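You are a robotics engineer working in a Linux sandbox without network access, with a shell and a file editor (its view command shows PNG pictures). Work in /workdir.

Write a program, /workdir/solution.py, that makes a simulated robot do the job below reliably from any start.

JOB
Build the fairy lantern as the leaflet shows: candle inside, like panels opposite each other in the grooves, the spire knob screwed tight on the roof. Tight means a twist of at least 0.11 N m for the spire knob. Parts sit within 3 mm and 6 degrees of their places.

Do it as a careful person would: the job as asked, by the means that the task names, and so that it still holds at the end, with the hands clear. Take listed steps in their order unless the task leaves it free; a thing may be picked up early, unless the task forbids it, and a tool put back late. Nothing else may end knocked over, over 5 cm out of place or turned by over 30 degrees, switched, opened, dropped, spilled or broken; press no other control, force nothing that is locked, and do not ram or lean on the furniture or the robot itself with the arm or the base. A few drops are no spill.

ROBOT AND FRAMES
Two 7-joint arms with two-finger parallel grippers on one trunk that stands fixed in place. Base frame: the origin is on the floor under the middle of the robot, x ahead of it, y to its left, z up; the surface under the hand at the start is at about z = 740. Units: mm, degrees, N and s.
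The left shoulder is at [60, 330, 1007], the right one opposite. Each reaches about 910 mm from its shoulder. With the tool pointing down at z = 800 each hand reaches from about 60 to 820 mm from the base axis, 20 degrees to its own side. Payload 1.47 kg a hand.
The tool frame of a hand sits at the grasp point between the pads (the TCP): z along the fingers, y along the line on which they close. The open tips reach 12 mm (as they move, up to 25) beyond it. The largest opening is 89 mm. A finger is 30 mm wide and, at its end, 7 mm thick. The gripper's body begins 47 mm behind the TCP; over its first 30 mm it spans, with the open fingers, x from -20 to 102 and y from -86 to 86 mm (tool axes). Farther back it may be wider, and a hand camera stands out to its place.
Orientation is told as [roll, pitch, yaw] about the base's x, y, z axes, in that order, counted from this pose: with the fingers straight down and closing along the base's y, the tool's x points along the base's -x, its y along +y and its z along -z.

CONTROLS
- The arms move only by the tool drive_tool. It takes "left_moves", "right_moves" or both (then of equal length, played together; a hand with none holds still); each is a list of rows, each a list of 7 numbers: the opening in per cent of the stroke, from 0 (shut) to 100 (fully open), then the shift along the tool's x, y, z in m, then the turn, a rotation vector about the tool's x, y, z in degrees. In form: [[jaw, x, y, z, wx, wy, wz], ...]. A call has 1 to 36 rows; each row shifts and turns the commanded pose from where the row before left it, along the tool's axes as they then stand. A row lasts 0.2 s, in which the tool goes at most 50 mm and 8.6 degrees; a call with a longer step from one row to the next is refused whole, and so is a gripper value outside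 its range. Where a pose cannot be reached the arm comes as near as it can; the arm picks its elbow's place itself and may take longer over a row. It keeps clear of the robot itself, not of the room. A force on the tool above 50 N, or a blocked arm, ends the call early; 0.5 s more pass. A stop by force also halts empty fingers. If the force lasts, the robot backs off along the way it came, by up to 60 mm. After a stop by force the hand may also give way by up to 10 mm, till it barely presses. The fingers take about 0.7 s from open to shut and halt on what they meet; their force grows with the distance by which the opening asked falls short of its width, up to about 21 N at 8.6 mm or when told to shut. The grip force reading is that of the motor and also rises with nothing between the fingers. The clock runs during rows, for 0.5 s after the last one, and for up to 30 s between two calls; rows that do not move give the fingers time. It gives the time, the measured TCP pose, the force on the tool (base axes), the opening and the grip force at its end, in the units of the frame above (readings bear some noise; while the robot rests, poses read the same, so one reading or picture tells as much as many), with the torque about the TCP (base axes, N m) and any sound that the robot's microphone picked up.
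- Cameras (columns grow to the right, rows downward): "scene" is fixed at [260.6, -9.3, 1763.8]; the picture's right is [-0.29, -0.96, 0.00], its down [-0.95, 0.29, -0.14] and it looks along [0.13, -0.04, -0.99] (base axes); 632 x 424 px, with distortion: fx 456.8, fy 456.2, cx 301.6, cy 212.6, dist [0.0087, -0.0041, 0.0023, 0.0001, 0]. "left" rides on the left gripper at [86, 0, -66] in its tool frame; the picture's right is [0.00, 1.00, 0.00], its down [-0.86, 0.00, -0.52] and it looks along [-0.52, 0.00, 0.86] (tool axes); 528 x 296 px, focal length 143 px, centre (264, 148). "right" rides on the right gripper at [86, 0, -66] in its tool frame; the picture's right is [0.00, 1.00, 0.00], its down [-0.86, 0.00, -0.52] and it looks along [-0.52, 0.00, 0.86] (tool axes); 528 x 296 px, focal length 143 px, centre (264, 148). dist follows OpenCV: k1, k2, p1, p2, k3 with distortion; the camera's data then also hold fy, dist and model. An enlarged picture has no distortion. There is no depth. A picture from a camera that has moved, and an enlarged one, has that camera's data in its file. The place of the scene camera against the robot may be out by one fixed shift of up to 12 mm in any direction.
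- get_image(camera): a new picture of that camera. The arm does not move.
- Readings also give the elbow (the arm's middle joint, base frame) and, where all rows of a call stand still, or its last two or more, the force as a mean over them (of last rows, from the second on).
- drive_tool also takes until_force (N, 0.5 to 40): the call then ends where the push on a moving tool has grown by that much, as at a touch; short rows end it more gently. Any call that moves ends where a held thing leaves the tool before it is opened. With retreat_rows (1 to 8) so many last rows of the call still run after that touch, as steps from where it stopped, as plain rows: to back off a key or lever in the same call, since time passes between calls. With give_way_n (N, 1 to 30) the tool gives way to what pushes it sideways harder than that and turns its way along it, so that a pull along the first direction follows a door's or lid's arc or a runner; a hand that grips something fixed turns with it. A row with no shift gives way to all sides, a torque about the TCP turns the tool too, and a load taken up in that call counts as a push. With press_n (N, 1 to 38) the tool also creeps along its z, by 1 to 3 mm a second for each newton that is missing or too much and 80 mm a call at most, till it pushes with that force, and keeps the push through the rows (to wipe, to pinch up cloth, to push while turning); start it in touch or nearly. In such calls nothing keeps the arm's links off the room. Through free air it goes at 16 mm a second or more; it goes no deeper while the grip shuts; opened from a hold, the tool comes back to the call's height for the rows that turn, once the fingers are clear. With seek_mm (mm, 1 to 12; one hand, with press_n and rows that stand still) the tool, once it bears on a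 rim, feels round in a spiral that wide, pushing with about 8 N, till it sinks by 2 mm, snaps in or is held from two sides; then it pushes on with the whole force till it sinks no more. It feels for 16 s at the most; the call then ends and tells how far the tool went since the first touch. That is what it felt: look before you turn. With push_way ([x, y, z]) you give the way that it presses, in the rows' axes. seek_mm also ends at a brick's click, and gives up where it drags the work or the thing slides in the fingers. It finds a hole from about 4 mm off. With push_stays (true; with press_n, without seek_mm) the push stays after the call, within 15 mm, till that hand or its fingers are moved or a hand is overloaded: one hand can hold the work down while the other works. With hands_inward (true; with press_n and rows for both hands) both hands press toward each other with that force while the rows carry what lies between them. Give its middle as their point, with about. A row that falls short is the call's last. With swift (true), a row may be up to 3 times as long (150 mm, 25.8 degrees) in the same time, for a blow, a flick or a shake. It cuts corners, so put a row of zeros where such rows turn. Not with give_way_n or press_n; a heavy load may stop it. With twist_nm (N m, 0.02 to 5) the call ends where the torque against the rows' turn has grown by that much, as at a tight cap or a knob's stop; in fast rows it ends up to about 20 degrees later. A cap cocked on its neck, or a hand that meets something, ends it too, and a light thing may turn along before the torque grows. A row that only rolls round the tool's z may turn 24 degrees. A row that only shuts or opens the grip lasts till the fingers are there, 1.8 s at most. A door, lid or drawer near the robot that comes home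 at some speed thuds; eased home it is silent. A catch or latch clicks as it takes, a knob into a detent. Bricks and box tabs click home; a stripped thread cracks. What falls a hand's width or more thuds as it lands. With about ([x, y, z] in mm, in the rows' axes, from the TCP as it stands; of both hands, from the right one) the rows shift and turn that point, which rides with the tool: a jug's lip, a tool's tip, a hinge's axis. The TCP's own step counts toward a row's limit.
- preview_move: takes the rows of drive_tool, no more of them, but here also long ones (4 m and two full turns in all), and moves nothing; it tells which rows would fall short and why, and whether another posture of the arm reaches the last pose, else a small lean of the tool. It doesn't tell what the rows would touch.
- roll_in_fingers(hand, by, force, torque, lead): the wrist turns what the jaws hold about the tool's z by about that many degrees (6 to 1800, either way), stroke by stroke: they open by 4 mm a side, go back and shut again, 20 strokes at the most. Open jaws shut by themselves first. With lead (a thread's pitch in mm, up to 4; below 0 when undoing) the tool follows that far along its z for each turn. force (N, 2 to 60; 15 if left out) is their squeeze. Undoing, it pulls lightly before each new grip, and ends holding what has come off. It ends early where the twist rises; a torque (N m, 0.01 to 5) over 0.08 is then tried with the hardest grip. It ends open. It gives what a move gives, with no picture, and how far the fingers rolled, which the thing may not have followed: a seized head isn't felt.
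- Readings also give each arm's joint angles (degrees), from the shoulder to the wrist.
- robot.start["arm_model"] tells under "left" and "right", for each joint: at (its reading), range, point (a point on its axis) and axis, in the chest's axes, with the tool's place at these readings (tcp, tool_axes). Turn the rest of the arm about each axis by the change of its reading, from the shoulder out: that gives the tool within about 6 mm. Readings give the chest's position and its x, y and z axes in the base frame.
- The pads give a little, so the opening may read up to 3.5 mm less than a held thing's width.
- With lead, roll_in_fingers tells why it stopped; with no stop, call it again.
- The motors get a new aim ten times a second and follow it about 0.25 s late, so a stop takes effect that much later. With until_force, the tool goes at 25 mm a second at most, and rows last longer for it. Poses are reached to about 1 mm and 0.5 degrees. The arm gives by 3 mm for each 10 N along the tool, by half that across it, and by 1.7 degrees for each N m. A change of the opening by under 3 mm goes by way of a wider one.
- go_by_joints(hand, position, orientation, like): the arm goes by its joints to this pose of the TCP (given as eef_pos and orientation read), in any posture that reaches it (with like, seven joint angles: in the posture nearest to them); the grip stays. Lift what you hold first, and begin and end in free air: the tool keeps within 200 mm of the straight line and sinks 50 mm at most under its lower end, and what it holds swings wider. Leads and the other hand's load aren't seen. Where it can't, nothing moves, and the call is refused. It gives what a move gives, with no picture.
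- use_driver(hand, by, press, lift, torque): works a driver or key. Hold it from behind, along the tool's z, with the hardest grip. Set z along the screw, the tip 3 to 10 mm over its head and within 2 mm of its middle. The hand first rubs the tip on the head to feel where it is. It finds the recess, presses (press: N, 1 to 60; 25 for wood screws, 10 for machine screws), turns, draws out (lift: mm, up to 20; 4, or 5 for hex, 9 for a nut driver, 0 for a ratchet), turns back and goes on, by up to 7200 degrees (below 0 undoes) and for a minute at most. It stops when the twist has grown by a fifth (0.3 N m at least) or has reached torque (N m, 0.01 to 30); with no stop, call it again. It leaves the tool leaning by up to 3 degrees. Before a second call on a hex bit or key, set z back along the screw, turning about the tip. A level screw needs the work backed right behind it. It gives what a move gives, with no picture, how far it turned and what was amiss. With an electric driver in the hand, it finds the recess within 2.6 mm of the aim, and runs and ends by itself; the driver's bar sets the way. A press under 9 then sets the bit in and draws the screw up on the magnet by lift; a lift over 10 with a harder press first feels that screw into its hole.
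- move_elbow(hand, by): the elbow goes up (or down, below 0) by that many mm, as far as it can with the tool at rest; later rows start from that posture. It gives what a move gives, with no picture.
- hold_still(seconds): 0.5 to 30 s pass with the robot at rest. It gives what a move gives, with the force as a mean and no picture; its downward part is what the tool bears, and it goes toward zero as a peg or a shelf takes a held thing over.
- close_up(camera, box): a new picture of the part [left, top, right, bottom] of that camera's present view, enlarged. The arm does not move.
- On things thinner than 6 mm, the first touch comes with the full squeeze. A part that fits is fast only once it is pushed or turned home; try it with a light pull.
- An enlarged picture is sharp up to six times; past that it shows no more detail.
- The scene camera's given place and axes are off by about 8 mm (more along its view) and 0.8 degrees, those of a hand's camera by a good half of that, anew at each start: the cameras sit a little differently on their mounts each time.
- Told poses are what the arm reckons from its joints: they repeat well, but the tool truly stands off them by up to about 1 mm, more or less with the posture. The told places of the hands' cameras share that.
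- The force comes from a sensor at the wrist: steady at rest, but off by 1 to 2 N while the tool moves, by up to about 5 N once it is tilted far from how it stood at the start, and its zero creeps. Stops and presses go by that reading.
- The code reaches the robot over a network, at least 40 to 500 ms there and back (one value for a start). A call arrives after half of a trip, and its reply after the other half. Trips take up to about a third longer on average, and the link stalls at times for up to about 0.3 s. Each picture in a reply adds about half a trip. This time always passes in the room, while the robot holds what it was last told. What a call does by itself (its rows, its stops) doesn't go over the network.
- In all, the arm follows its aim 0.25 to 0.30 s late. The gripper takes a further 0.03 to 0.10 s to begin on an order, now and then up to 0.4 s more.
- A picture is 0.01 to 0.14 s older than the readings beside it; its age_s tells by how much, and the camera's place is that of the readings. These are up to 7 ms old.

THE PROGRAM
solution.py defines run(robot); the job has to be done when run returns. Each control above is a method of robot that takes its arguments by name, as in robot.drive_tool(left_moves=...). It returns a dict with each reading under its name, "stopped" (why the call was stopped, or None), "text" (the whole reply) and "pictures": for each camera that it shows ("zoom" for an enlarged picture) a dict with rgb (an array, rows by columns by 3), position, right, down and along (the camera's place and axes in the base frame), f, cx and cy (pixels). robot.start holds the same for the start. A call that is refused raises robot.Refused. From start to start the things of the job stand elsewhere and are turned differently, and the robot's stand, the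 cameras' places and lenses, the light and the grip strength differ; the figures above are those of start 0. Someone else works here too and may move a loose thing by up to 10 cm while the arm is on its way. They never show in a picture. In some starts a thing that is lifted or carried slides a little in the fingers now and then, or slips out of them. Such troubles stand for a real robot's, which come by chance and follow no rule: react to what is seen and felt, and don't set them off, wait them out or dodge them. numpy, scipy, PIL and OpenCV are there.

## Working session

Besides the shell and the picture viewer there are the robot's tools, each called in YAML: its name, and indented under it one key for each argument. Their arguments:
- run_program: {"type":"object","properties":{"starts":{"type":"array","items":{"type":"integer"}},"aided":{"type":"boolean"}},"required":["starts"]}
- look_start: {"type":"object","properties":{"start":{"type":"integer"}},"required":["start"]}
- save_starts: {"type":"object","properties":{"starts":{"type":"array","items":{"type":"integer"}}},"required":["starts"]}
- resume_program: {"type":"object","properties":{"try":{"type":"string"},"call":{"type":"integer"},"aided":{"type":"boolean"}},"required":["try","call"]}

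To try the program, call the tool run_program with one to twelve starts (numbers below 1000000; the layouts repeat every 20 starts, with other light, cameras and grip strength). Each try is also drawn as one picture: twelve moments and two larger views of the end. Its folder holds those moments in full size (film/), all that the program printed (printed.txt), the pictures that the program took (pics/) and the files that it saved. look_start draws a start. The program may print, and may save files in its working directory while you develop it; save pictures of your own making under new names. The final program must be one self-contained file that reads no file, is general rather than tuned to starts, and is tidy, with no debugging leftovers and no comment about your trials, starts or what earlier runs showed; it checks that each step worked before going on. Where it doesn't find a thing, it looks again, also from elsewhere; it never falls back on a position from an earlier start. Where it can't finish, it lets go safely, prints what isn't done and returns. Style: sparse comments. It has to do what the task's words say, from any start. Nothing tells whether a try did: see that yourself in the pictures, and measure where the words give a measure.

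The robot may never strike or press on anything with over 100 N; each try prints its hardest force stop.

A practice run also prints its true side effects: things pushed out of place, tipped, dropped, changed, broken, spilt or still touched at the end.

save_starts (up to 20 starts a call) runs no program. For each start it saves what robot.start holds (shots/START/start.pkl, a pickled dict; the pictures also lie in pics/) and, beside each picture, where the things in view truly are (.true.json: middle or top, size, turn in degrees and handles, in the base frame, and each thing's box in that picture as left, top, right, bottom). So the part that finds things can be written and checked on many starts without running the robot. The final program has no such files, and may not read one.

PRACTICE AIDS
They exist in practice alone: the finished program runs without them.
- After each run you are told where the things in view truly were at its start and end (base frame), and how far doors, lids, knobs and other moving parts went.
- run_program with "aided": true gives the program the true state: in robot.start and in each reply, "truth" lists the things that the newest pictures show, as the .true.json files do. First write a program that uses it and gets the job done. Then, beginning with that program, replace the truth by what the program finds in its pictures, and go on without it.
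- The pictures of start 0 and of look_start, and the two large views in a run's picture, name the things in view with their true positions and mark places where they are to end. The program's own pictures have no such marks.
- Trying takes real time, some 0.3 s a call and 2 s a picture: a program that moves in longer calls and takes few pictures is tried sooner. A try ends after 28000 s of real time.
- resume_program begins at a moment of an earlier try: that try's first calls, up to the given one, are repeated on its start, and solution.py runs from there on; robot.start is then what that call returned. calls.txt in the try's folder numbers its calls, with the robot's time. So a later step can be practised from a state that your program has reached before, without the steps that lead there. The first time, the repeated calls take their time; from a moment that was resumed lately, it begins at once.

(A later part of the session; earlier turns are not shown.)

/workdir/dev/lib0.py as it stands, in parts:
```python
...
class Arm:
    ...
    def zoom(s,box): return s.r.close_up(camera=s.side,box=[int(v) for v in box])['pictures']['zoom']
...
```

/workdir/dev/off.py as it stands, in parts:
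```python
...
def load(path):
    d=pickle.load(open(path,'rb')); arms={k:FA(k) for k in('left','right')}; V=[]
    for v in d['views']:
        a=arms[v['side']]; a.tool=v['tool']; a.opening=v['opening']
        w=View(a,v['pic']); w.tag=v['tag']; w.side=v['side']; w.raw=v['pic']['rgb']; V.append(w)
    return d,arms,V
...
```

run_program:
  starts: [2301,2304,2305,2309,2310,2314,2317,2318,2326,2332,2335,2323]

```text
start 2301: the program ran to its end; ended at 950 s after 379 calls; force stops 0; side effects: none; picture: runs/061_start2301/film.png
truly, at the start (base frame, mm): electric candle middle [387.0, -58.0, 777.0], turned 41.0 degrees; grooved post middle [430.0, 245.0, 813.0], turned -90.0 degrees; grooved post middle [500.0, 245.0, 813.0], turned -90.0 degrees; grooved post middle [570.0, 245.0, 813.0], turned -90.0 degrees; grooved post middle [640.0, 245.0, 813.0], turned -90.0 degrees; moon panel middle [427.0, 347.0, 803.0], turned -90.0 degrees; star panel middle [497.0, 347.0, 803.0], turned -90.0 degrees; moon panel middle [637.0, 347.0, 803.0], turned -90.0 degrees; star panel middle [567.0, 347.0, 803.0], turned -90.0 degrees; lantern roof middle [634.0, -69.0, 785.0], turned 89.0 degrees; spire knob middle [358.0, 110.0, 759.0], turned -144.0 degrees; lantern base middle [545.0, 85.0, 761.0], turned -90.0 degrees; lantern project board middle [535.0, 85.0, 754.0], turned -90.0 degrees; lantern leaflet middle [831.0, 1.0, 873.0], turned -90.0 degrees
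truly, at the end (base frame, mm): electric candle middle [546.0, 85.0, 791.0], turned -79.0 degrees; grooved post middle [588.0, 128.0, 821.0], turned -92.0 degrees; grooved post middle [588.0, 42.0, 821.0], turned 90.0 degrees; grooved post middle [502.0, 129.0, 821.0], turned -90.0 degrees; grooved post middle [502.0, 43.0, 821.0], turned 89.0 degrees; moon panel middle [588.0, 85.0, 820.0], turned 89.0 degrees; star panel middle [544.0, 42.0, 820.0], turned -1.0 degrees; moon panel middle [502.0, 86.0, 820.0], turned -91.0 degrees; star panel middle [546.0, 128.0, 820.0], turned -1.0 degrees; lantern roof middle [545.0, 86.0, 905.0], turned -2.0 degrees; spire knob middle [545.0, 86.0, 950.0], turned -136.0 degrees; green t-shirt middle [715.0, -424.0, 775.0], its own corners (two of the hem, then the upper outer ends) [[672.0, -424.0, 745.0], [715.0, -440.0, 745.0], [764.0, -504.0, 745.0], [704.0, -318.0, 747.0]], the middle of its top edge [766.0, -399.0, 745.0], 20% lying open; shirt basket middle [720.0, -420.0, 765.0], turned -90.0 degrees; purple t-shirt middle [724.0, 594.0, 775.0], its own corners (two of the hem, then the upper outer ends) [[768.0, 594.0, 745.0], [725.0, 610.0, 745.0], [676.0, 674.0, 745.0], [735.0, 488.0, 747.0]], the middle of its top edge [674.0, 570.0, 745.0], 20% lying open; shirt basket middle [720.0, 590.0, 765.0], turned -90.0 degrees
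The lantern is built.

start 2304: the program ran to its end; ended at 969 s after 405 calls; force stops 0; side effects: none; picture: runs/061_start2304/film.png
truly, at the start (base frame, mm): electric candle middle [246.0, 47.0, 766.0], turned 179.0 degrees; grooved post middle [330.0, 195.0, 813.0], turned -90.0 degrees; grooved post middle [400.0, 195.0, 813.0], turned -90.0 degrees; grooved post middle [470.0, 195.0, 813.0], turned -90.0 degrees; grooved post middle [540.0, 195.0, 813.0], turned -90.0 degrees; moon panel middle [327.0, 297.0, 803.0], turned -90.0 degrees; star panel middle [397.0, 297.0, 803.0], turned -90.0 degrees; moon panel middle [537.0, 297.0, 803.0], turned -90.0 degrees; star panel middle [467.0, 297.0, 803.0], turned -90.0 degrees; lantern roof middle [537.0, -210.0, 785.0], turned 46.0 degrees; spire knob middle [418.0, -98.0, 770.0], turned -9.0 degrees; lantern base middle [445.0, 35.0, 761.0], turned -90.0 degrees; lantern project board middle [435.0, 35.0, 754.0], turned -90.0 degrees; purple t-shirt middle [625.0, 544.0, 775.0], its own corners (two of the hem, then the upper outer ends) [[668.0, 544.0, 745.0], [625.0, 560.0, 745.0], [576.0, 624.0, 745.0], [635.0, 438.0, 747.0]], the middle of its top edge [574.0, 520.0, 745.0], 20% lying open; shirt basket middle [620.0, 540.0, 765.0], turned -90.0 degrees
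truly, at the end (base frame, mm): electric candle middle [446.0, 35.0, 791.0], turned 178.0 degrees; grooved post middle [403.0, 78.0, 821.0], turned -1.0 degrees; grooved post middle [489.0, 77.0, 821.0], turned -91.0 degrees; grooved post middle [488.0, -8.0, 821.0], turned 89.0 degrees; grooved post middle [402.0, -8.0, 821.0], turned -2.0 degrees; moon panel middle [488.0, 34.0, 820.0], turned -92.0 degrees; star panel middle [446.0, 78.0, 820.0], turned -1.0 degrees; moon panel middle [402.0, 36.0, 820.0], turned 89.0 degrees; star panel middle [444.0, -8.0, 820.0], turned -1.0 degrees; lantern roof middle [445.0, 35.0, 905.0], turned 88.0 degrees; spire knob middle [445.0, 35.0, 950.0], turned -169.0 degrees; green t-shirt middle [616.0, -474.0, 775.0], its own corners (two of the hem, then the upper outer ends) [[572.0, -474.0, 745.0], [615.0, -490.0, 745.0], [664.0, -554.0, 745.0], [605.0, -368.0, 747.0]], the middle of its top edge [666.0, -449.0, 745.0], 20% lying open; shirt basket middle [620.0, -470.0, 765.0], turned -90.0 degrees; purple t-shirt middle [625.0, 544.0, 775.0], its own corners (two of the hem, then the upper outer ends) [[668.0, 544.0, 745.0], [625.0, 560.0, 745.0], [576.0, 624.0, 745.0], [635.0, 438.0, 747.0]], the middle of its top edge [574.0, 520.0, 745.0], 20% lying open; shirt basket middle [620.0, 540.0, 765.0], turned -90.0 degrees
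Trying again: a roof was not gripped well.
The lantern is built.

start 2305: the program ran to its end; ended at 809 s after 393 calls; force stops 0; side effects: none; picture: runs/061_start2305/film.png
truly, at the start (base frame, mm): electric candle middle [676.0, -198.0, 777.0], turned 93.0 degrees; grooved post middle [430.0, 95.0, 813.0], turned -90.0 degrees; grooved post middle [500.0, 95.0, 813.0], turned -90.0 degrees; grooved post middle [570.0, 95.0, 813.0], turned -90.0 degrees; grooved post middle [640.0, 95.0, 813.0], turned -90.0 degrees; moon panel middle [427.0, 197.0, 803.0], turned -90.0 degrees; star panel middle [497.0, 197.0, 803.0], turned -90.0 degrees; moon panel middle [637.0, 197.0, 803.0], turned -90.0 degrees; star panel middle [567.0, 197.0, 803.0], turned -90.0 degrees; lantern roof middle [407.0, -359.0, 785.0], turned 86.0 degrees; spire knob middle [414.0, -117.0, 770.0], turned 80.0 degrees; lantern base middle [545.0, -65.0, 761.0], turned -90.0 degrees; lantern project board middle [535.0, -65.0, 754.0], turned -90.0 degrees
truly, at the end (base frame, mm): electric candle middle [545.0, -65.0, 791.0], turned -57.0 degrees; grooved post middle [503.0, -22.0, 821.0], turned -1.0 degrees; grooved post middle [589.0, -23.0, 821.0], turned -91.0 degrees; grooved post middle [502.0, -107.0, 821.0], turned -1.0 degrees; grooved post middle [588.0, -108.0, 821.0], turned 89.0 degrees; moon panel middle [588.0, -66.0, 820.0], turned -92.0 degrees; star panel middle [546.0, -22.0, 820.0], turned -2.0 degrees; moon panel middle [502.0, -64.0, 820.0], turned 88.0 degrees; star panel middle [544.0, -108.0, 820.0], turned -2.0 degrees; lantern roof middle [545.0, -65.0, 905.0], turned -92.0 degrees; spire knob middle [545.0, -65.0,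 950.0], turned 107.0 degrees; green t-shirt middle [716.0, -574.0, 775.0], its own corners (two of the hem, then the upper outer ends) [[672.0, -574.0, 745.0], [715.0, -590.0, 745.0], [764.0, -654.0, 745.0], [705.0, -468.0, 747.0]], the middle of its top edge [766.0, -549.0, 745.0], 20% lying open; shirt basket middle [720.0, -570.0, 765.0], turned -90.0 degrees
The lantern is built.

start 2309: the program ran to its end; ended at 792 s after 387 calls; force stops 0; side effects: none; picture: runs/061_start2309/film.png
truly, at the start (base frame, mm): electric candle middle [579.0, -19.0, 777.0], turned -86.0 degrees; grooved post middle [330.0, 145.0, 813.0], turned -90.0 degrees; grooved post middle [400.0, 145.0, 813.0], turned -90.0 degrees; grooved post middle [470.0, 145.0, 813.0], turned -90.0 degrees; grooved post middle [540.0, 145.0, 813.0], turned -90.0 degrees; moon panel middle [327.0, 247.0, 803.0], turned -90.0 degrees; star panel middle [397.0, 247.0, 803.0], turned -90.0 degrees; moon panel middle [537.0, 247.0, 803.0], turned -90.0 degrees; star panel middle [467.0, 247.0, 803.0], turned -90.0 degrees; lantern roof middle [535.0, -227.0, 785.0], turned -172.0 degrees; spire knob middle [409.0, -294.0, 770.0], turned -180.0 degrees; lantern base middle [445.0, -15.0, 761.0], turned -90.0 degrees; lantern project board middle [435.0, -15.0, 754.0], turned -90.0 degrees; lantern leaflet middle [764.0, 93.0, 873.0], turned -98.0 degrees
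truly, at the end (base frame, mm): electric candle middle [445.0, -15.0, 791.0], turned -57.0 degrees; grooved post middle [403.0, 29.0, 821.0], turned -91.0 degrees; grooved post middle [402.0, -57.0, 821.0], turned -1.0 degrees; grooved post middle [489.0, 28.0, 821.0], turned -91.0 degrees; grooved post middle [488.0, -58.0, 821.0], turned 90.0 degrees; moon panel middle [402.0, -14.0, 820.0], turned -91.0 degrees; star panel middle [444.0, -58.0, 820.0], turned -1.0 degrees; moon panel middle [489.0, -16.0, 820.0], turned 89.0 degrees; star panel middle [446.0, 28.0, 820.0], turned -1.0 degrees; lantern roof middle [445.0, -15.0, 905.0], turned -2.0 degrees; spire knob middle [445.0, -15.0, 950.0], turned -83.0 degrees; green t-shirt middle [615.0, -524.0, 775.0], its own corners (two of the hem, then the upper outer ends) [[572.0, -524.0, 745.0], [615.0, -540.0, 745.0], [664.0, -604.0, 745.0], [604.0, -418.0, 747.0]], the middle of its top edge [665.0, -499.0, 745.0], 20% lying open; shirt basket middle [620.0, -520.0, 765.0], turned -90.0 degrees; purple t-shirt middle [625.0, 494.0, 775.0], its own corners (two of the hem, then the upper outer ends) [[668.0, 494.0, 745.0], [625.0, 510.0, 745.0], [576.0, 574.0, 745.0], [636.0, 388.0, 747.0]], the middle of its top edge [575.0, 469.0, 745.0], 20% lying open; shirt basket middle [620.0, 490.0, 765.0], turned -90.0 degrees
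The lantern is built.

start 2310: the program ran to its end; ended at 897 s after 383 calls; force stops 0; side effects: none; picture: runs/061_start2310/film.png
truly, at the start (base frame, mm): electric candle middle [291.0, 67.0, 777.0], turned -149.0 degrees; grooved post middle [280.0, 195.0, 813.0], turned -90.0 degrees; grooved post middle [350.0, 195.0, 813.0], turned -90.0 degrees; grooved post middle [420.0, 195.0, 813.0], turned -90.0 degrees; grooved post middle [490.0, 195.0, 813.0], turned -90.0 degrees; moon panel middle [277.0, 297.0, 803.0], turned -90.0 degrees; star panel middle [347.0, 297.0, 803.0], turned -90.0 degrees; moon panel middle [487.0, 297.0, 803.0], turned -90.0 degrees; star panel middle [417.0, 297.0, 803.0], turned -90.0 degrees; lantern roof middle [460.0, -215.0, 785.0], turned -164.0 degrees; spire knob middle [293.0, -275.0, 770.0], turned -54.0 degrees; lantern base middle [395.0, 35.0, 761.0], turned -90.0 degrees; lantern project board middle [385.0, 35.0, 754.0], turned -90.0 degrees; purple t-shirt middle [575.0, 544.0, 775.0], its own corners (two of the hem, then the upper outer ends) [[618.0, 544.0, 745.0], [575.0, 560.0, 745.0], [526.0, 624.0, 745.0], [585.0, 438.0, 747.0]], the middle of its top edge [524.0, 520.0, 745.0], 20% lying open; shirt basket middle [570.0, 540.0, 765.0], turned -90.0 degrees; lantern leaflet middle [724.0, 17.0, 873.0], turned -81.0 degrees
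truly, at the end (base frame, mm): electric candle middle [395.0, 36.0, 791.0], turned 121.0 degrees; grooved post middle [353.0, 79.0, 821.0], turned -90.0 degrees; grooved post middle [352.0, -7.0, 821.0], turned -2.0 degrees; grooved post middle [437.0, -8.0, 821.0], turned 90.0 degrees; grooved post middle [439.0, 78.0, 821.0], turned -92.0 degrees; moon panel middle [352.0, 37.0, 820.0], turned -92.0 degrees; star panel middle [394.0, -8.0, 820.0], turned -2.0 degrees; moon panel middle [438.0, 35.0, 820.0], turned 88.0 degrees; star panel middle [396.0, 79.0, 820.0], turned -2.0 degrees; lantern roof middle [395.0, 36.0, 905.0], turned 88.0 degrees; spire knob middle [395.0, 36.0, 950.0], turned 82.0 degrees; green t-shirt middle [566.0, -474.0, 775.0], its own corners (two of the hem, then the upper outer ends) [[522.0, -474.0, 745.0], [565.0, -490.0, 745.0], [614.0, -554.0, 745.0], [555.0, -368.0, 747.0]], the middle of its top edge [616.0, -449.0, 745.0], 20% lying open; shirt basket middle [570.0, -470.0, 765.0], turned -90.0 degrees; purple t-shirt middle [575.0, 544.0, 775.0], its own corners (two of the hem, then the upper outer ends) [[618.0, 544.0, 745.0], [575.0, 560.0, 745.0], [526.0, 624.0, 745.0], [585.0, 438.0, 747.0]], the middle of its top edge [524.0, 520.0, 745.0], 20% lying open; shirt basket middle [570.0, 540.0, 765.0], turned -90.0 degrees; folded teal t-shirt middle [830.0, -429.0, 771.0], turned -89.0 degrees
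The lantern is built.

start 2314: the program ran to its end; ended at 898 s after 372 calls; force stops 0; side effects: none; picture: runs/061_start2314/film.png
truly, at the start (base frame, mm): electric candle middle [296.0, -220.0, 777.0], turned -30.0 degrees; grooved post middle [330.0, 45.0, 813.0], turned -90.0 degrees; grooved post middle [400.0, 45.0, 813.0], turned -90.0 degrees; grooved post middle [470.0, 45.0, 813.0], turned -90.0 degrees; grooved post middle [540.0, 45.0, 813.0], turned -90.0 degrees; moon panel middle [327.0, 147.0, 803.0], turned -90.0 degrees; star panel middle [397.0, 147.0, 803.0], turned -90.0 degrees; moon panel middle [537.0, 147.0, 803.0], turned -90.0 degrees; star panel middle [467.0, 147.0, 803.0], turned -90.0 degrees; lantern roof middle [457.0, -302.0, 785.0], turned 47.0 degrees; spire knob middle [292.0, -307.0, 770.0], turned 121.0 degrees; lantern base middle [445.0, -115.0, 761.0], turned -90.0 degrees; lantern project board middle [435.0, -115.0, 754.0], turned -90.0 degrees; purple t-shirt middle [625.0, 394.0, 775.0], its own corners (two of the hem, then the upper outer ends) [[668.0, 394.0, 745.0], [625.0, 410.0, 745.0], [576.0, 474.0, 745.0], [636.0, 288.0, 747.0]], the middle of its top edge [574.0, 370.0, 745.0], 20% lying open; shirt basket middle [620.0, 390.0, 765.0], turned -90.0 degrees; lantern leaflet middle [770.0, -72.0, 873.0], turned -84.0 degrees
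truly, at the end (base frame, mm): electric candle middle [445.0, -115.0, 791.0], turned -151.0 degrees; grooved post middle [487.0, -158.0, 821.0], turned 179.0 degrees; grooved post middle [488.0, -72.0, 821.0], turned -91.0 degrees; grooved post middle [402.0, -71.0, 821.0], turned -91.0 degrees; grooved post middle [401.0, -157.0, 821.0], turned -1.0 degrees; moon panel middle [401.0, -114.0, 820.0], turned -91.0 degrees; star panel middle [446.0, -72.0, 820.0], turned -1.0 degrees; moon panel middle [488.0, -116.0, 820.0], turned -91.0 degrees; star panel middle [444.0, -158.0, 820.0], turned -1.0 degrees; lantern roof middle [445.0, -115.0, 905.0], turned -92.0 degrees; spire knob middle [445.0, -115.0, 950.0], turned -122.0 degrees; green t-shirt middle [616.0, -624.0, 775.0], its own corners (two of the hem, then the upper outer ends) [[572.0, -624.0, 745.0], [615.0, -640.0, 745.0], [664.0, -704.0, 745.0], [605.0, -518.0, 747.0]], the middle of its top edge [666.0, -599.0, 745.0], 20% lying open; shirt basket middle [620.0, -620.0, 765.0], turned -90.0 degrees; purple t-shirt middle [625.0, 394.0, 775.0], its own corners (two of the hem, then the upper outer ends) [[668.0, 394.0, 745.0], [625.0, 410.0, 745.0], [576.0, 474.0, 745.0], [636.0, 288.0, 747.0]], the middle of its top edge [574.0, 370.0, 745.0], 20% lying open; shirt basket middle [620.0, 390.0, 765.0], turned -90.0 degrees
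The lantern is built.

start 2317: the program ran to its end; ended at 798 s after 383 calls; force stops 0; side effects: none; picture: runs/061_start2317/film.png
truly, at the start (base frame, mm): electric candle middle [501.0, -67.0, 777.0], turned 91.0 degrees; grooved post middle [330.0, 195.0, 813.0], turned -90.0 degrees; grooved post middle [400.0, 195.0, 813.0], turned -90.0 degrees; grooved post middle [470.0, 195.0, 813.0], turned -90.0 degrees; grooved post middle [540.0, 195.0, 813.0], turned -90.0 degrees; moon panel middle [327.0, 297.0, 803.0], turned -90.0 degrees; star panel middle [397.0, 297.0, 803.0], turned -90.0 degrees; moon panel middle [537.0, 297.0, 803.0], turned -90.0 degrees; star panel middle [467.0, 297.0, 803.0], turned -90.0 degrees; lantern roof middle [454.0, -170.0, 785.0], turned -80.0 degrees; spire knob middle [352.0, -92.0, 770.0], turned -147.0 degrees; lantern base middle [445.0, 35.0, 761.0], turned -90.0 degrees; lantern project board middle [435.0, 35.0, 754.0], turned -90.0 degrees; lantern leaflet middle [729.0, 86.0, 873.0], turned -90.0 degrees; purple t-shirt middle [625.0, 544.0, 775.0], its own corners (two of the hem, then the upper outer ends) [[668.0, 544.0, 745.0], [625.0, 560.0, 745.0], [576.0, 624.0, 745.0], [635.0, 438.0, 747.0]], the middle of its top edge [574.0, 520.0, 745.0], 20% lying open
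truly, at the end (base frame, mm): electric candle middle [445.0, 35.0, 791.0], turned 2.0 degrees; grooved post middle [403.0, 79.0, 821.0], turned -1.0 degrees; grooved post middle [489.0, 78.0, 821.0], turned -91.0 degrees; grooved post middle [488.0, -8.0, 821.0], turned 89.0 degrees; grooved post middle [402.0, -7.0, 821.0], turned -1.0 degrees; moon panel middle [489.0, 35.0, 820.0], turned -90.0 degrees; star panel middle [446.0, 79.0, 820.0], turned -1.0 degrees; moon panel middle [403.0, 36.0, 820.0], turned -91.0 degrees; star panel middle [444.0, -8.0, 820.0], turned 0.0 degrees; lantern roof middle [445.0, 36.0, 905.0], turned 179.0 degrees; spire knob middle [445.0, 36.0, 950.0], turned -72.0 degrees; green t-shirt middle [616.0, -474.0, 775.0], its own corners (two of the hem, then the upper outer ends) [[572.0, -474.0, 745.0], [615.0, -490.0, 745.0], [664.0, -554.0, 745.0], [605.0, -368.0, 747.0]], the middle of its top edge [666.0, -449.0, 745.0], 20% lying open; shirt basket middle [620.0, -470.0, 765.0], turned -90.0 degrees; purple t-shirt middle [625.0, 544.0, 775.0], its own corners (two of the hem, then the upper outer ends) [[668.0, 544.0, 745.0], [625.0, 560.0, 745.0], [576.0, 624.0, 745.0], [635.0, 438.0, 747.0]], the middle of its top edge [574.0, 520.0, 745.0], 20% lying open; shirt basket middle [620.0, 540.0, 765.0], turned -90.0 degrees
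The lantern is built.

start 2318: the program ran to its end; ended at 842 s after 382 calls; force stops 0; side effects: none; picture: runs/061_start2318/film.png
truly, at the start (base frame, mm): electric candle middle [388.0, 34.0, 777.0], turned -39.0 degrees; grooved post middle [430.0, 145.0, 813.0], turned -90.0 degrees; grooved post middle [500.0, 145.0, 813.0], turned -90.0 degrees; grooved post middle [570.0, 145.0, 813.0], turned -90.0 degrees; grooved post middle [640.0, 145.0, 813.0], turned -90.0 degrees; moon panel middle [427.0, 247.0, 803.0], turned -90.0 degrees; star panel middle [497.0, 247.0, 803.0], turned -90.0 degrees; moon panel middle [637.0, 247.0, 803.0], turned -90.0 degrees; star panel middle [567.0, 247.0, 803.0], turned -90.0 degrees; lantern roof middle [474.0, -182.0, 785.0], turned 30.0 degrees; spire knob middle [436.0, -298.0, 770.0], turned -106.0 degrees; lantern base middle [545.0, -15.0, 761.0], turned -90.0 degrees; lantern project board middle [535.0, -15.0, 754.0], turned -90.0 degrees; purple t-shirt middle [725.0, 494.0, 775.0], its own corners (two of the hem, then the upper outer ends) [[768.0, 494.0, 745.0], [725.0, 510.0, 745.0], [676.0, 574.0, 745.0], [736.0, 388.0, 747.0]], the middle of its top edge [675.0, 469.0, 745.0], 20% lying open; shirt basket middle [720.0, 490.0, 765.0], turned -90.0 degrees
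truly, at the end (base frame, mm): electric candle middle [545.0, -15.0, 791.0], turned -129.0 degrees; grooved post middle [588.0, 27.0, 821.0], turned -91.0 degrees; grooved post middle [587.0, -59.0, 821.0], turned 89.0 degrees; grooved post middle [502.0, -58.0, 821.0], turned 90.0 degrees; grooved post middle [502.0, 28.0, 821.0], turned -91.0 degrees; moon panel middle [502.0, -14.0, 820.0], turned -91.0 degrees; star panel middle [546.0, 28.0, 820.0], turned -1.0 degrees; moon panel middle [588.0, -16.0, 820.0], turned 89.0 degrees; star panel middle [544.0, -59.0, 820.0], turned -1.0 degrees; lantern roof middle [545.0, -15.0, 905.0], turned -2.0 degrees; spire knob middle [545.0, -15.0, 950.0], turned 16.0 degrees; green t-shirt middle [715.0, -524.0, 775.0], its own corners (two of the hem, then the upper outer ends) [[672.0, -524.0, 745.0], [715.0, -540.0, 745.0], [764.0, -604.0, 745.0], [704.0, -418.0, 747.0]], the middle of its top edge [765.0, -499.0, 745.0], 20% lying open; shirt basket middle [720.0, -520.0, 765.0], turned -90.0 degrees; purple t-shirt middle [725.0, 494.0, 775.0], its own corners (two of the hem, then the upper outer ends) [[768.0, 494.0, 745.0], [725.0, 510.0, 745.0], [676.0, 574.0, 745.0], [736.0, 388.0, 747.0]], the middle of its top edge [675.0, 469.0, 745.0], 20% lying open
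The lantern is built.

start 2326: the program ran to its end; ended at 952 s after 416 calls; force stops 0; side effects: none; picture: runs/061_start2326/film.png
truly, at the start (base frame, mm): electric candle middle [172.0, 216.0, 758.0], turned 83.0 degrees; grooved post middle [280.0, 245.0, 813.0], turned -90.0 degrees; grooved post middle [350.0, 245.0, 813.0], turned -90.0 degrees; grooved post middle [420.0, 245.0, 813.0], turned -90.0 degrees; grooved post middle [490.0, 245.0, 813.0], turned -90.0 degrees; moon panel middle [277.0, 347.0, 803.0], turned -90.0 degrees; star panel middle [347.0, 347.0, 803.0], turned -90.0 degrees; moon panel middle [487.0, 347.0, 803.0], turned -90.0 degrees; star panel middle [417.0, 347.0, 803.0], turned -90.0 degrees; lantern roof middle [471.0, -150.0, 785.0], turned 126.0 degrees; spire knob middle [206.0, 141.0, 762.0], turned -121.0 degrees; green t-shirt middle [565.0, -424.0, 775.0], its own corners (two of the hem, then the upper outer ends) [[522.0, -424.0, 745.0], [565.0, -440.0, 745.0], [614.0, -504.0, 745.0], [554.0, -318.0, 747.0]], the middle of its top edge [615.0, -399.0, 745.0], 20% lying open; shirt basket middle [570.0, -420.0, 765.0], turned -90.0 degrees; folded teal t-shirt middle [830.0, -380.0, 771.0], turned -89.0 degrees; folded teal t-shirt middle [840.0, -376.0, 750.0], turned -91.0 degrees; purple t-shirt middle [575.0, 594.0, 775.0], its own corners (two of the hem, then the upper outer ends) [[618.0, 594.0, 745.0], [575.0, 610.0, 745.0], [526.0, 674.0, 745.0], [586.0, 488.0, 747.0]], the middle of its top edge [525.0, 569.0, 745.0], 20% lying open
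truly, at the end (base frame, mm): grooved post middle [352.0, 128.0, 821.0], turned -91.0 degrees; grooved post middle [438.0, 128.0, 821.0], turned -91.0 degrees; grooved post middle [437.0, 42.0, 821.0], turned 89.0 degrees; grooved post middle [351.0, 42.0, 821.0], turned -1.0 degrees; moon panel middle [438.0, 84.0, 820.0], turned -91.0 degrees; star panel middle [396.0, 128.0, 820.0], turned -1.0 degrees; moon panel middle [352.0, 86.0, 820.0], turned 89.0 degrees; star panel middle [394.0, 42.0, 820.0], turned -1.0 degrees; lantern roof middle [395.0, 85.0, 905.0], turned 178.0 degrees; spire knob middle [395.0, 85.0, 950.0], turned 64.0 degrees; green t-shirt middle [565.0, -424.0, 775.0], its own corners (two of the hem, then the upper outer ends) [[522.0, -424.0, 745.0], [565.0, -440.0, 745.0], [614.0, -504.0, 745.0], [554.0, -318.0, 747.0]], the middle of its top edge [615.0, -399.0, 745.0], 20% lying open; purple t-shirt middle [575.0, 594.0, 775.0], its own corners (two of the hem, then the upper outer ends) [[618.0, 594.0, 745.0], [575.0, 610.0, 745.0], [526.0, 674.0, 745.0], [586.0, 488.0, 747.0]], the middle of its top edge [525.0, 569.0, 745.0], 20% lying open; shirt basket middle [570.0, -420.0, 765.0], turned -90.0 degrees; shirt basket middle [570.0, 590.0, 765.0], turned -90.0 degrees; folded teal t-shirt middle [830.0, -380.0, 771.0], turned -89.0 degrees
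The lantern is built.

start 2332: the program ran to its end; ended at 863 s after 412 calls; force stops 0; side effects: none; picture: runs/061_start2332/film.png
truly, at the start (base frame, mm): electric candle middle [327.0, 103.0, 758.0], turned -88.0 degrees; grooved post middle [430.0, 95.0, 813.0], turned -90.0 degrees; grooved post middle [500.0, 95.0, 813.0], turned -90.0 degrees; grooved post middle [570.0, 95.0, 813.0], turned -90.0 degrees; grooved post middle [640.0, 95.0, 813.0], turned -90.0 degrees; moon panel middle [427.0, 197.0, 803.0], turned -90.0 degrees; star panel middle [497.0, 197.0, 803.0], turned -90.0 degrees; moon panel middle [637.0, 197.0, 803.0], turned -90.0 degrees; star panel middle [567.0, 197.0, 803.0], turned -90.0 degrees; lantern roof middle [580.0, -340.0, 785.0], turned 175.0 degrees; spire knob middle [652.0, -152.0, 770.0], turned -128.0 degrees; lantern base middle [545.0, -65.0, 761.0], turned -90.0 degrees; lantern project board middle [535.0, -65.0, 754.0], turned -90.0 degrees
truly, at the end (base frame, mm): electric candle middle [546.0, -65.0, 791.0], turned 146.0 degrees; grooved post middle [503.0, -21.0, 821.0], turned -2.0 degrees; grooved post middle [589.0, -22.0, 821.0], turned -91.0 degrees; grooved post middle [502.0, -107.0, 821.0], turned -1.0 degrees; grooved post middle [588.0, -108.0, 821.0], turned 89.0 degrees; moon panel middle [588.0, -66.0, 820.0], turned -91.0 degrees; star panel middle [546.0, -21.0, 820.0], turned -1.0 degrees; moon panel middle [502.0, -64.0, 820.0], turned -91.0 degrees; star panel middle [544.0, -108.0, 820.0], turned -1.0 degrees; lantern roof middle [545.0, -65.0, 905.0], turned -2.0 degrees; spire knob middle [545.0, -65.0, 950.0], turned 19.0 degrees; green t-shirt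 middle [716.0, -574.0, 775.0], its own corners (two of the hem, then the upper outer ends) [[672.0, -574.0, 745.0], [715.0, -590.0, 745.0], [764.0, -654.0, 745.0], [705.0, -468.0, 747.0]], the middle of its top edge [766.0, -549.0, 745.0], 20% lying open; shirt basket middle [720.0, -570.0, 765.0], turned -90.0 degrees
The lantern is built.

start 2335: the program ran to its end; ended at 802 s after 381 calls; force stops 0; side effects: none; picture: runs/061_start2335/film.png
truly, at the start (base frame, mm): electric candle middle [250.0, 37.0, 771.0], turned -63.0 degrees; grooved post middle [330.0, 145.0, 813.0], turned -90.0 degrees; grooved post middle [400.0, 145.0, 813.0], turned -90.0 degrees; grooved post middle [470.0, 145.0, 813.0], turned -90.0 degrees; grooved post middle [540.0, 145.0, 813.0], turned -90.0 degrees; moon panel middle [327.0, 247.0, 803.0], turned -90.0 degrees; star panel middle [397.0, 247.0, 803.0], turned -90.0 degrees; moon panel middle [537.0, 247.0, 803.0], turned -90.0 degrees; star panel middle [467.0, 247.0, 803.0], turned -90.0 degrees; lantern roof middle [552.0, -167.0, 785.0], turned 89.0 degrees; spire knob middle [463.0, -269.0, 770.0], turned 156.0 degrees; lantern base middle [445.0, -15.0, 761.0], turned -90.0 degrees; lantern project board middle [435.0, -15.0, 754.0], turned -90.0 degrees
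truly, at the end (base frame, mm): electric candle middle [445.0, -15.0, 791.0], turned -146.0 degrees; grooved post middle [403.0, 28.0, 821.0], turned -90.0 degrees; grooved post middle [402.0, -57.0, 821.0], turned -1.0 degrees; grooved post middle [488.0, 28.0, 821.0], turned -91.0 degrees; grooved post middle [488.0, -58.0, 821.0], turned 90.0 degrees; moon panel middle [402.0, -14.0, 820.0], turned -91.0 degrees; star panel middle [444.0, -58.0, 820.0], turned -1.0 degrees; moon panel middle [488.0, -15.0, 820.0], turned 90.0 degrees; star panel middle [446.0, 29.0, 820.0], turned -1.0 degrees; lantern roof middle [445.0, -15.0, 905.0], turned -91.0 degrees; spire knob middle [445.0, -15.0, 950.0], turned -106.0 degrees; green t-shirt middle [615.0, -524.0, 775.0], its own corners (two of the hem, then the upper outer ends) [[572.0, -524.0, 745.0], [615.0, -540.0, 745.0], [664.0, -604.0, 745.0], [604.0, -418.0, 747.0]], the middle of its top edge [665.0, -499.0, 745.0], 20% lying open; shirt basket middle [620.0, -520.0, 765.0], turned -90.0 degrees; purple t-shirt middle [625.0, 494.0, 775.0], its own corners (two of the hem, then the upper outer ends) [[668.0, 494.0, 745.0], [625.0, 510.0, 745.0], [576.0, 574.0, 745.0], [636.0, 388.0, 747.0]], the middle of its top edge [575.0, 469.0, 745.0], 20% lying open; shirt basket middle [620.0, 490.0, 765.0], turned -90.0 degrees
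The lantern is built.

start 2323: the program ran to its end; ended at 955 s after 471 calls; force stops 0; side effects: none; picture: runs/061_start2323/film.png
truly, at the start (base frame, mm): electric candle middle [308.0, -177.0, 777.0], turned -80.0 degrees; grooved post middle [330.0, 95.0, 813.0], turned -90.0 degrees; grooved post middle [400.0, 95.0, 813.0], turned -90.0 degrees; grooved post middle [470.0, 95.0, 813.0], turned -90.0 degrees; grooved post middle [540.0, 95.0, 813.0], turned -90.0 degrees; moon panel middle [327.0, 197.0, 803.0], turned -90.0 degrees; star panel middle [397.0, 197.0, 803.0], turned -90.0 degrees; moon panel middle [537.0, 197.0, 803.0], turned -90.0 degrees; star panel middle [467.0, 197.0, 803.0], turned -90.0 degrees; lantern roof middle [460.0, -337.0, 785.0], turned 103.0 degrees; spire knob middle [258.0, -158.0, 759.0], turned 14.0 degrees; lantern base middle [445.0, -65.0, 761.0], turned -90.0 degrees; lantern project board middle [435.0, -65.0, 754.0], turned -90.0 degrees; lantern leaflet middle [770.0, -99.0, 873.0], turned -84.0 degrees; purple t-shirt middle [625.0, 444.0, 775.0], its own corners (two of the hem, then the upper outer ends) [[668.0, 444.0, 745.0], [625.0, 460.0, 745.0], [576.0, 524.0, 745.0], [636.0, 338.0, 747.0]], the middle of its top edge [574.0, 420.0, 745.0], 20% lying open; shirt basket middle [620.0, 440.0, 765.0], turned -90.0 degrees
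truly, at the end (base frame, mm): electric candle middle [445.0, -66.0, 791.0], turned 160.0 degrees; grooved post middle [402.0, -107.0, 821.0], turned 0.0 degrees; grooved post middle [489.0, -22.0, 821.0], turned -91.0 degrees; grooved post middle [403.0, -21.0, 821.0], turned 179.0 degrees; grooved post middle [488.0, -108.0, 821.0], turned 178.0 degrees; moon panel middle [402.0, -64.0, 820.0], turned -91.0 degrees; star panel middle [446.0, -22.0, 820.0], turned -2.0 degrees; moon panel middle [488.0, -66.0, 820.0], turned -91.0 degrees; star panel middle [445.0, -108.0, 820.0], turned -1.0 degrees; lantern roof middle [445.0, -65.0, 905.0], turned -92.0 degrees; spire knob middle [445.0, -65.0, 950.0], turned -63.0 degrees; green t-shirt middle [616.0, -574.0, 775.0], its own corners (two of the hem, then the upper outer ends) [[572.0, -574.0, 745.0], [615.0, -590.0, 745.0], [664.0, -654.0, 745.0], [605.0, -468.0, 747.0]], the middle of its top edge [666.0, -549.0, 745.0], 20% lying open; shirt basket middle [620.0, -570.0, 765.0], turned -90.0 degrees; purple t-shirt middle [625.0, 444.0, 775.0], its own corners (two of the hem, then the upper outer ends) [[668.0, 444.0, 745.0], [625.0, 460.0, 745.0], [576.0, 524.0, 745.0], [636.0, 338.0, 747.0]], the middle of its top edge [574.0, 420.0, 745.0], 20% lying open; shirt basket middle [620.0, 440.0, 765.0], turned -90.0 degrees
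Trying again: a post does not go into its place.
Trying again: a post is not in its place.
The lantern is built.
```

```bash
cd /workdir; cat > /tmp/v.py <<'EOF'
import cv2,glob,numpy as np,sys
def pics(run): return sorted(glob.glob(f'/workdir/runs/061_start{run}/pics/*zoom.png'))
def row(fs):
    ims=[]
    for f in fs:
        im=cv2.resize(cv2.imread(f),(264,148),interpolation=cv2.INTER_AREA)
        cv2.putText(im,f.split('start')[1][:4]+' '+f.split('/')[-1][:3],(3,12),0,0.4,(0,255,255),1); ims.append(im)
    return np.hstack(ims)
p=pics(2323)
R=[row(p[a:a+7]) for a in range(28,77,7)]
R.append(row(pics(2326)[-24:-17]))
R.append(row(pics(2304)[-22:-15]))
cv2.imwrite('/tmp/m1.png',np.vstack(R))
EOF
python3 /tmp/v.py
```

```text
(no output)
```

View /tmp/m1.png

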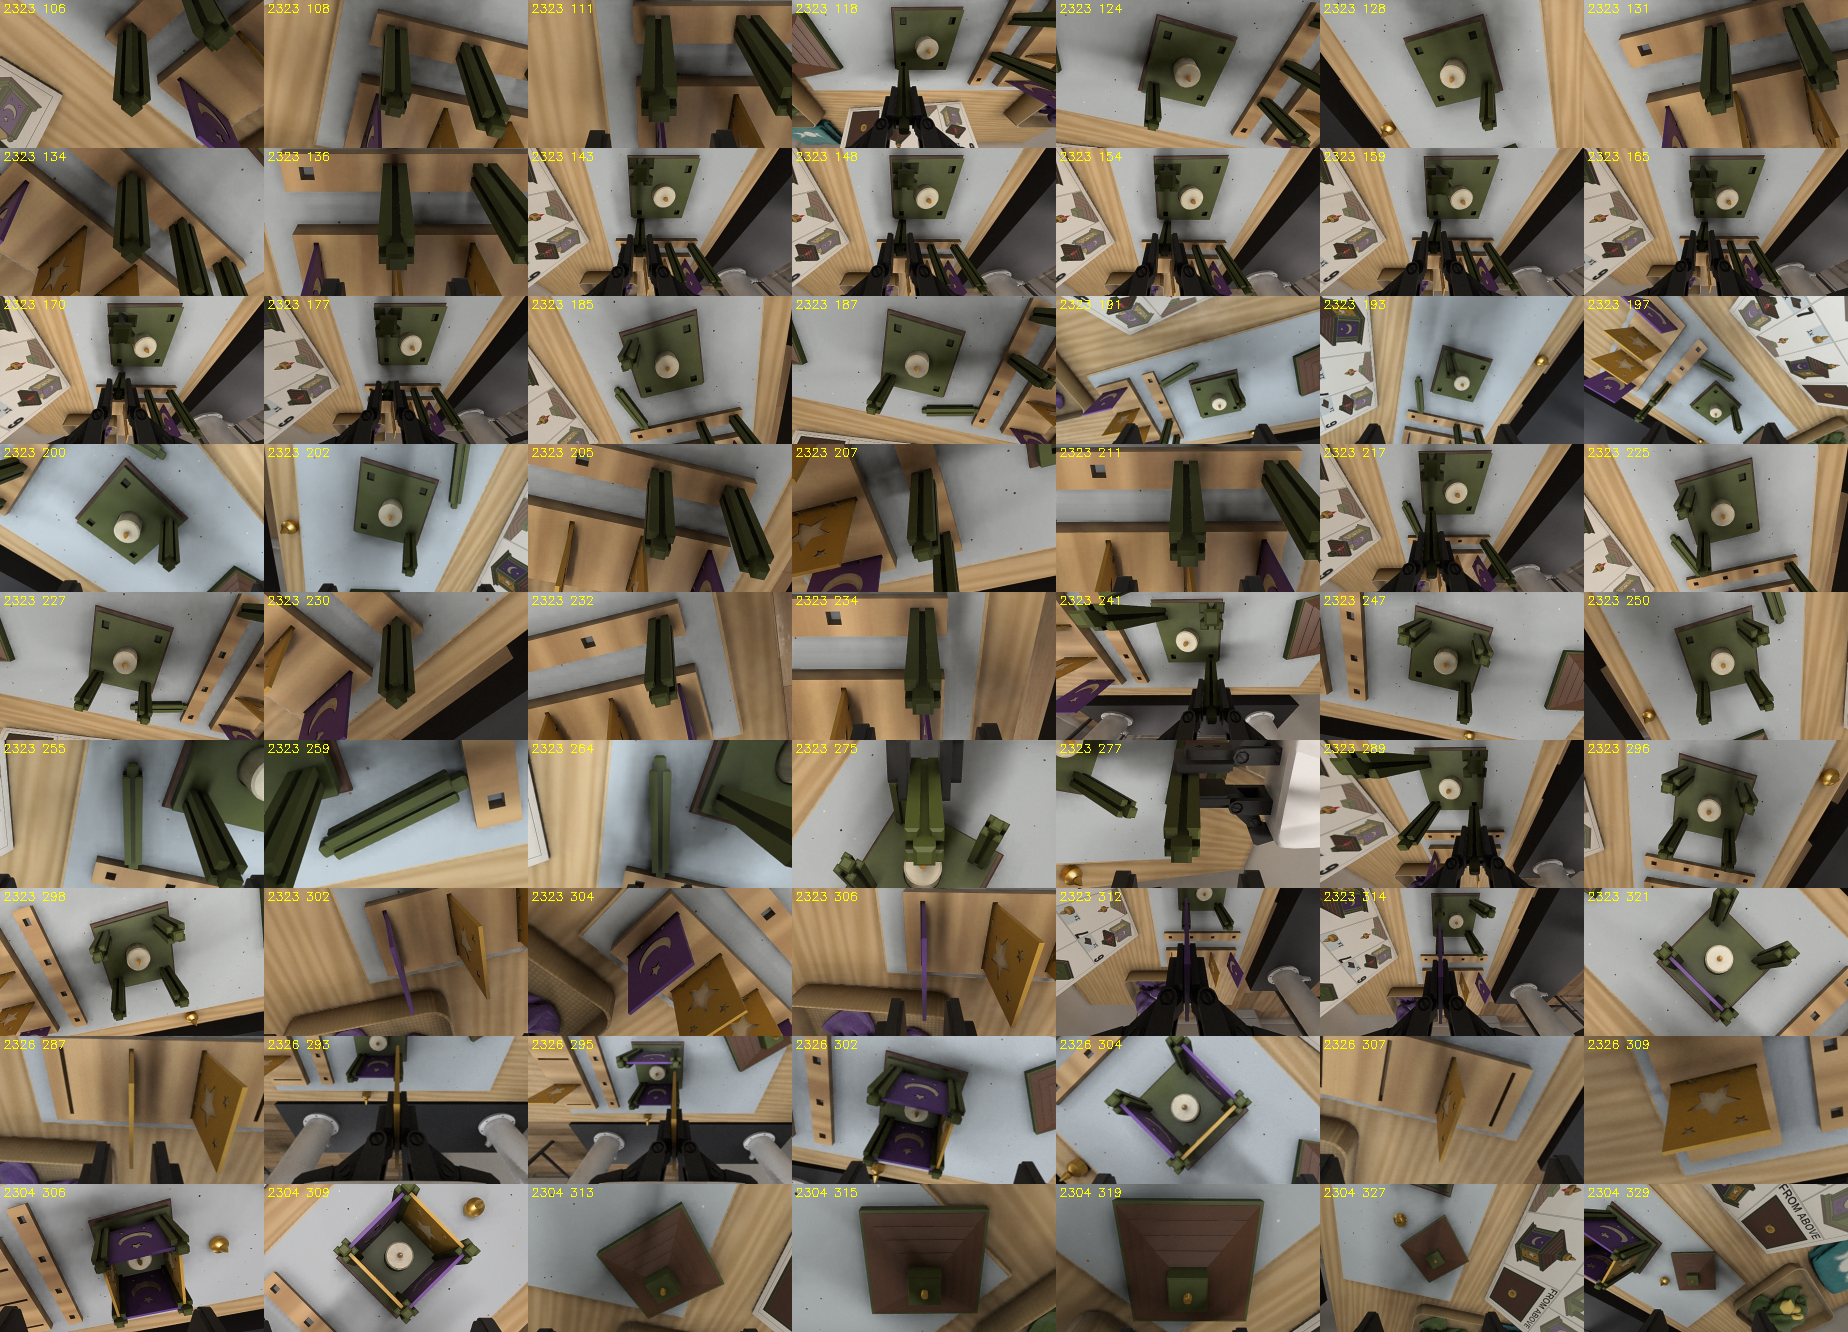

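```bash
cd /workdir; cat > /tmp/v.py <<'EOF'
import cv2,numpy as np
ims=[]
for n in (118,217,143,148,154,159,165,170,177):
    im=cv2.imread(f'/workdir/runs/061_start2323/pics/{n}_zoom.png')[40:296,140:330]
    im=(255*(im/255.)**0.55).astype(np.uint8); im=cv2.resize(im,None,fx=1.9,fy=1.9,interpolation=cv2.INTER_CUBIC)
    cv2.putText(im,str(n),(3,20),0,0.7,(0,0,255),2); ims.append(im)
ims.append(0*ims[0])
cv2.imwrite('/tmp/m1.png',np.vstack([np.hstack(ims[:5]),np.hstack(ims[5:])]))
EOF
python3 /tmp/v.py; python3 - <<'EOF'
import json
for n in (118,136,143,148,154,159,165,170,177,217):
    d=json.load(open(f'/workdir/runs/061_start2323/pics/{n}_zoom.json')); print(n,d['position'],d['along'])
EOF
```

```text
118 [401.4, -107.3, 949.6] [0.52, -0.0021, -0.8541]
136 [471.6, 7.9, 987.9] [-0.0032, 0.5191, -0.8547]
143 [488.9, -108.6, 949.1] [-0.0038, 0.519, -0.8548]
148 [491.2, -113.3, 946.2] [0.0039, 0.5138, -0.8579]
154 [488.3, -113.9, 944.5] [0.0148, 0.5173, -0.8557]
159 [490.4, -117.5, 939.9] [0.0108, 0.5362, -0.844]
165 [487.8, -119.7, 935.9] [0.0057, 0.5537, -0.8327]
170 [489.2, -116.7, 934.9] [0.0088, 0.5455, -0.838]
177 [488.5, -111.3, 939.3] [-0.0086, 0.5556, -0.8314]
217 [488.2, -108.2, 949.1] [0.005, 0.5203, -0.854]
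```

View /tmp/m1.png

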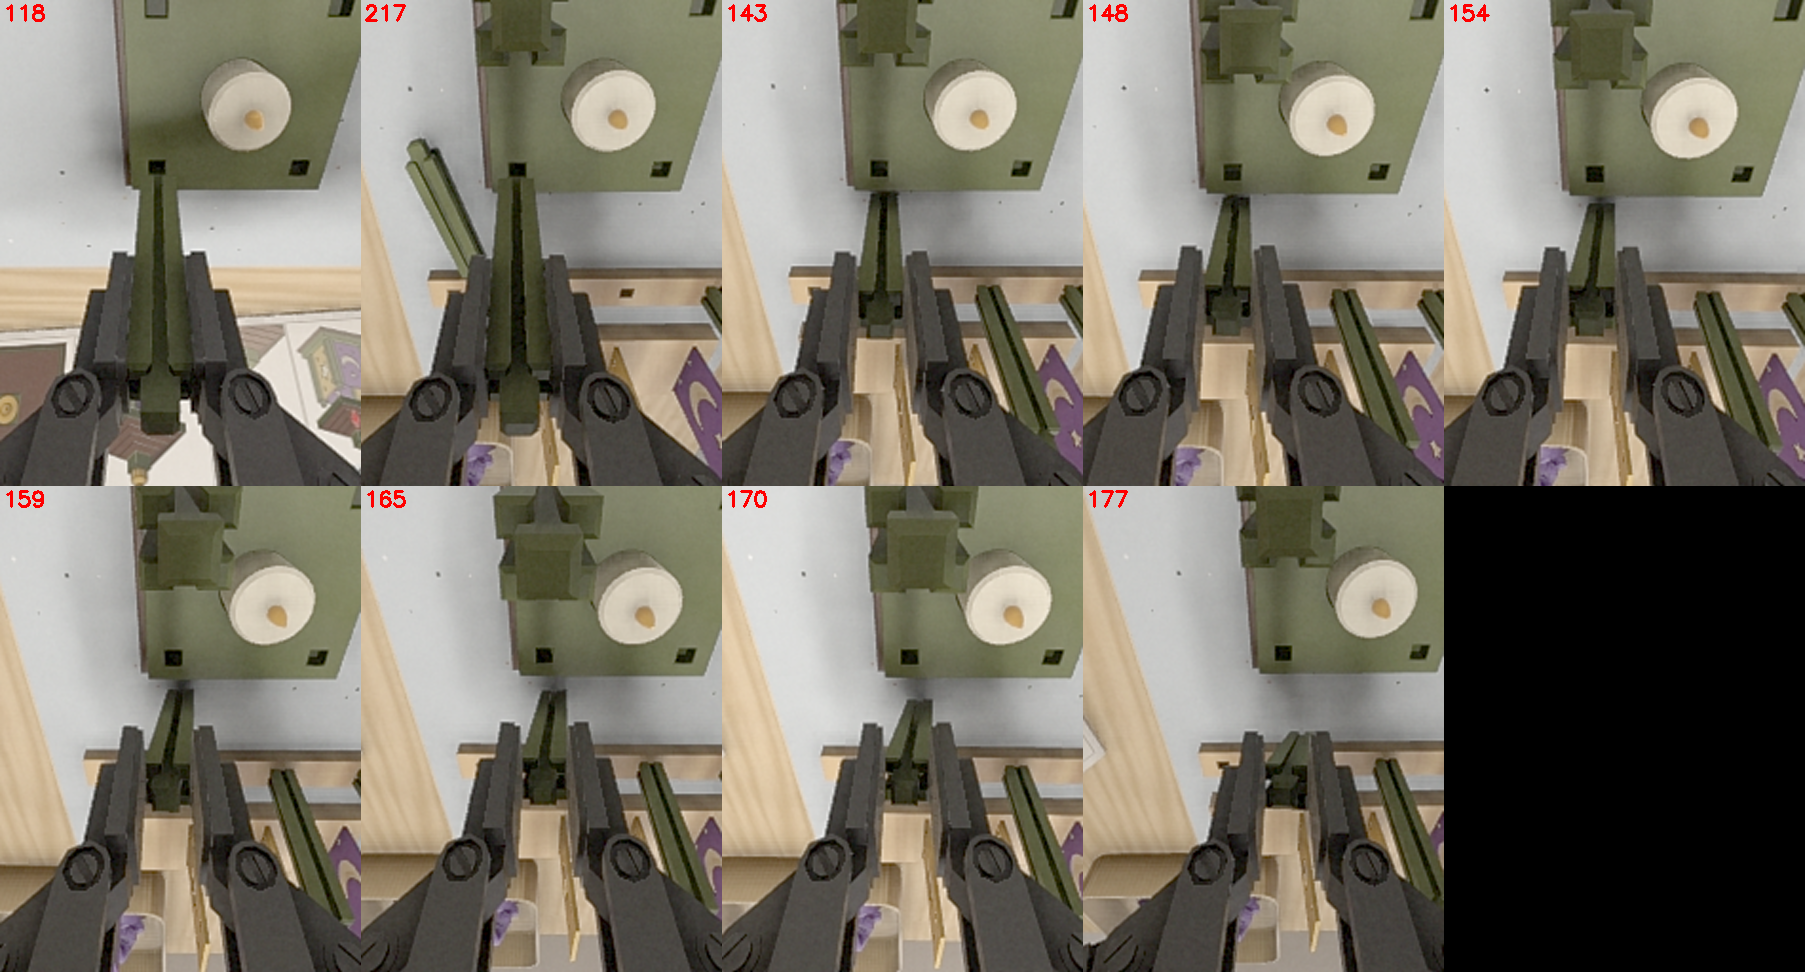

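```bash
cd /workdir; cmp solution.py runs/061_start2323/solution.py && cmp solution.py runs/060_start2200/solution.py && echo "solution.py is the file that was tried"; grep -h "Trying again\|Stopped" runs/06[01]_*/printed.txt | sort | uniq -c; grep -l "Trying again" runs/06[01]_*/printed.txt | wc -l; grep -l "The lantern is built" runs/06[01]_*/printed.txt | wc -l
```

```text
solution.py is the file that was tried
      1 Trying again: a post does not go into its place.
      1 Trying again: a post is not in its place.
      1 Trying again: a roof was not gripped well.
      2 Trying again: a spire knob slipped out of the fingers.
      2 Trying again: a spire knob was not gripped well.
      1 Trying again: a star panel slipped out of the fingers.
6
24
```

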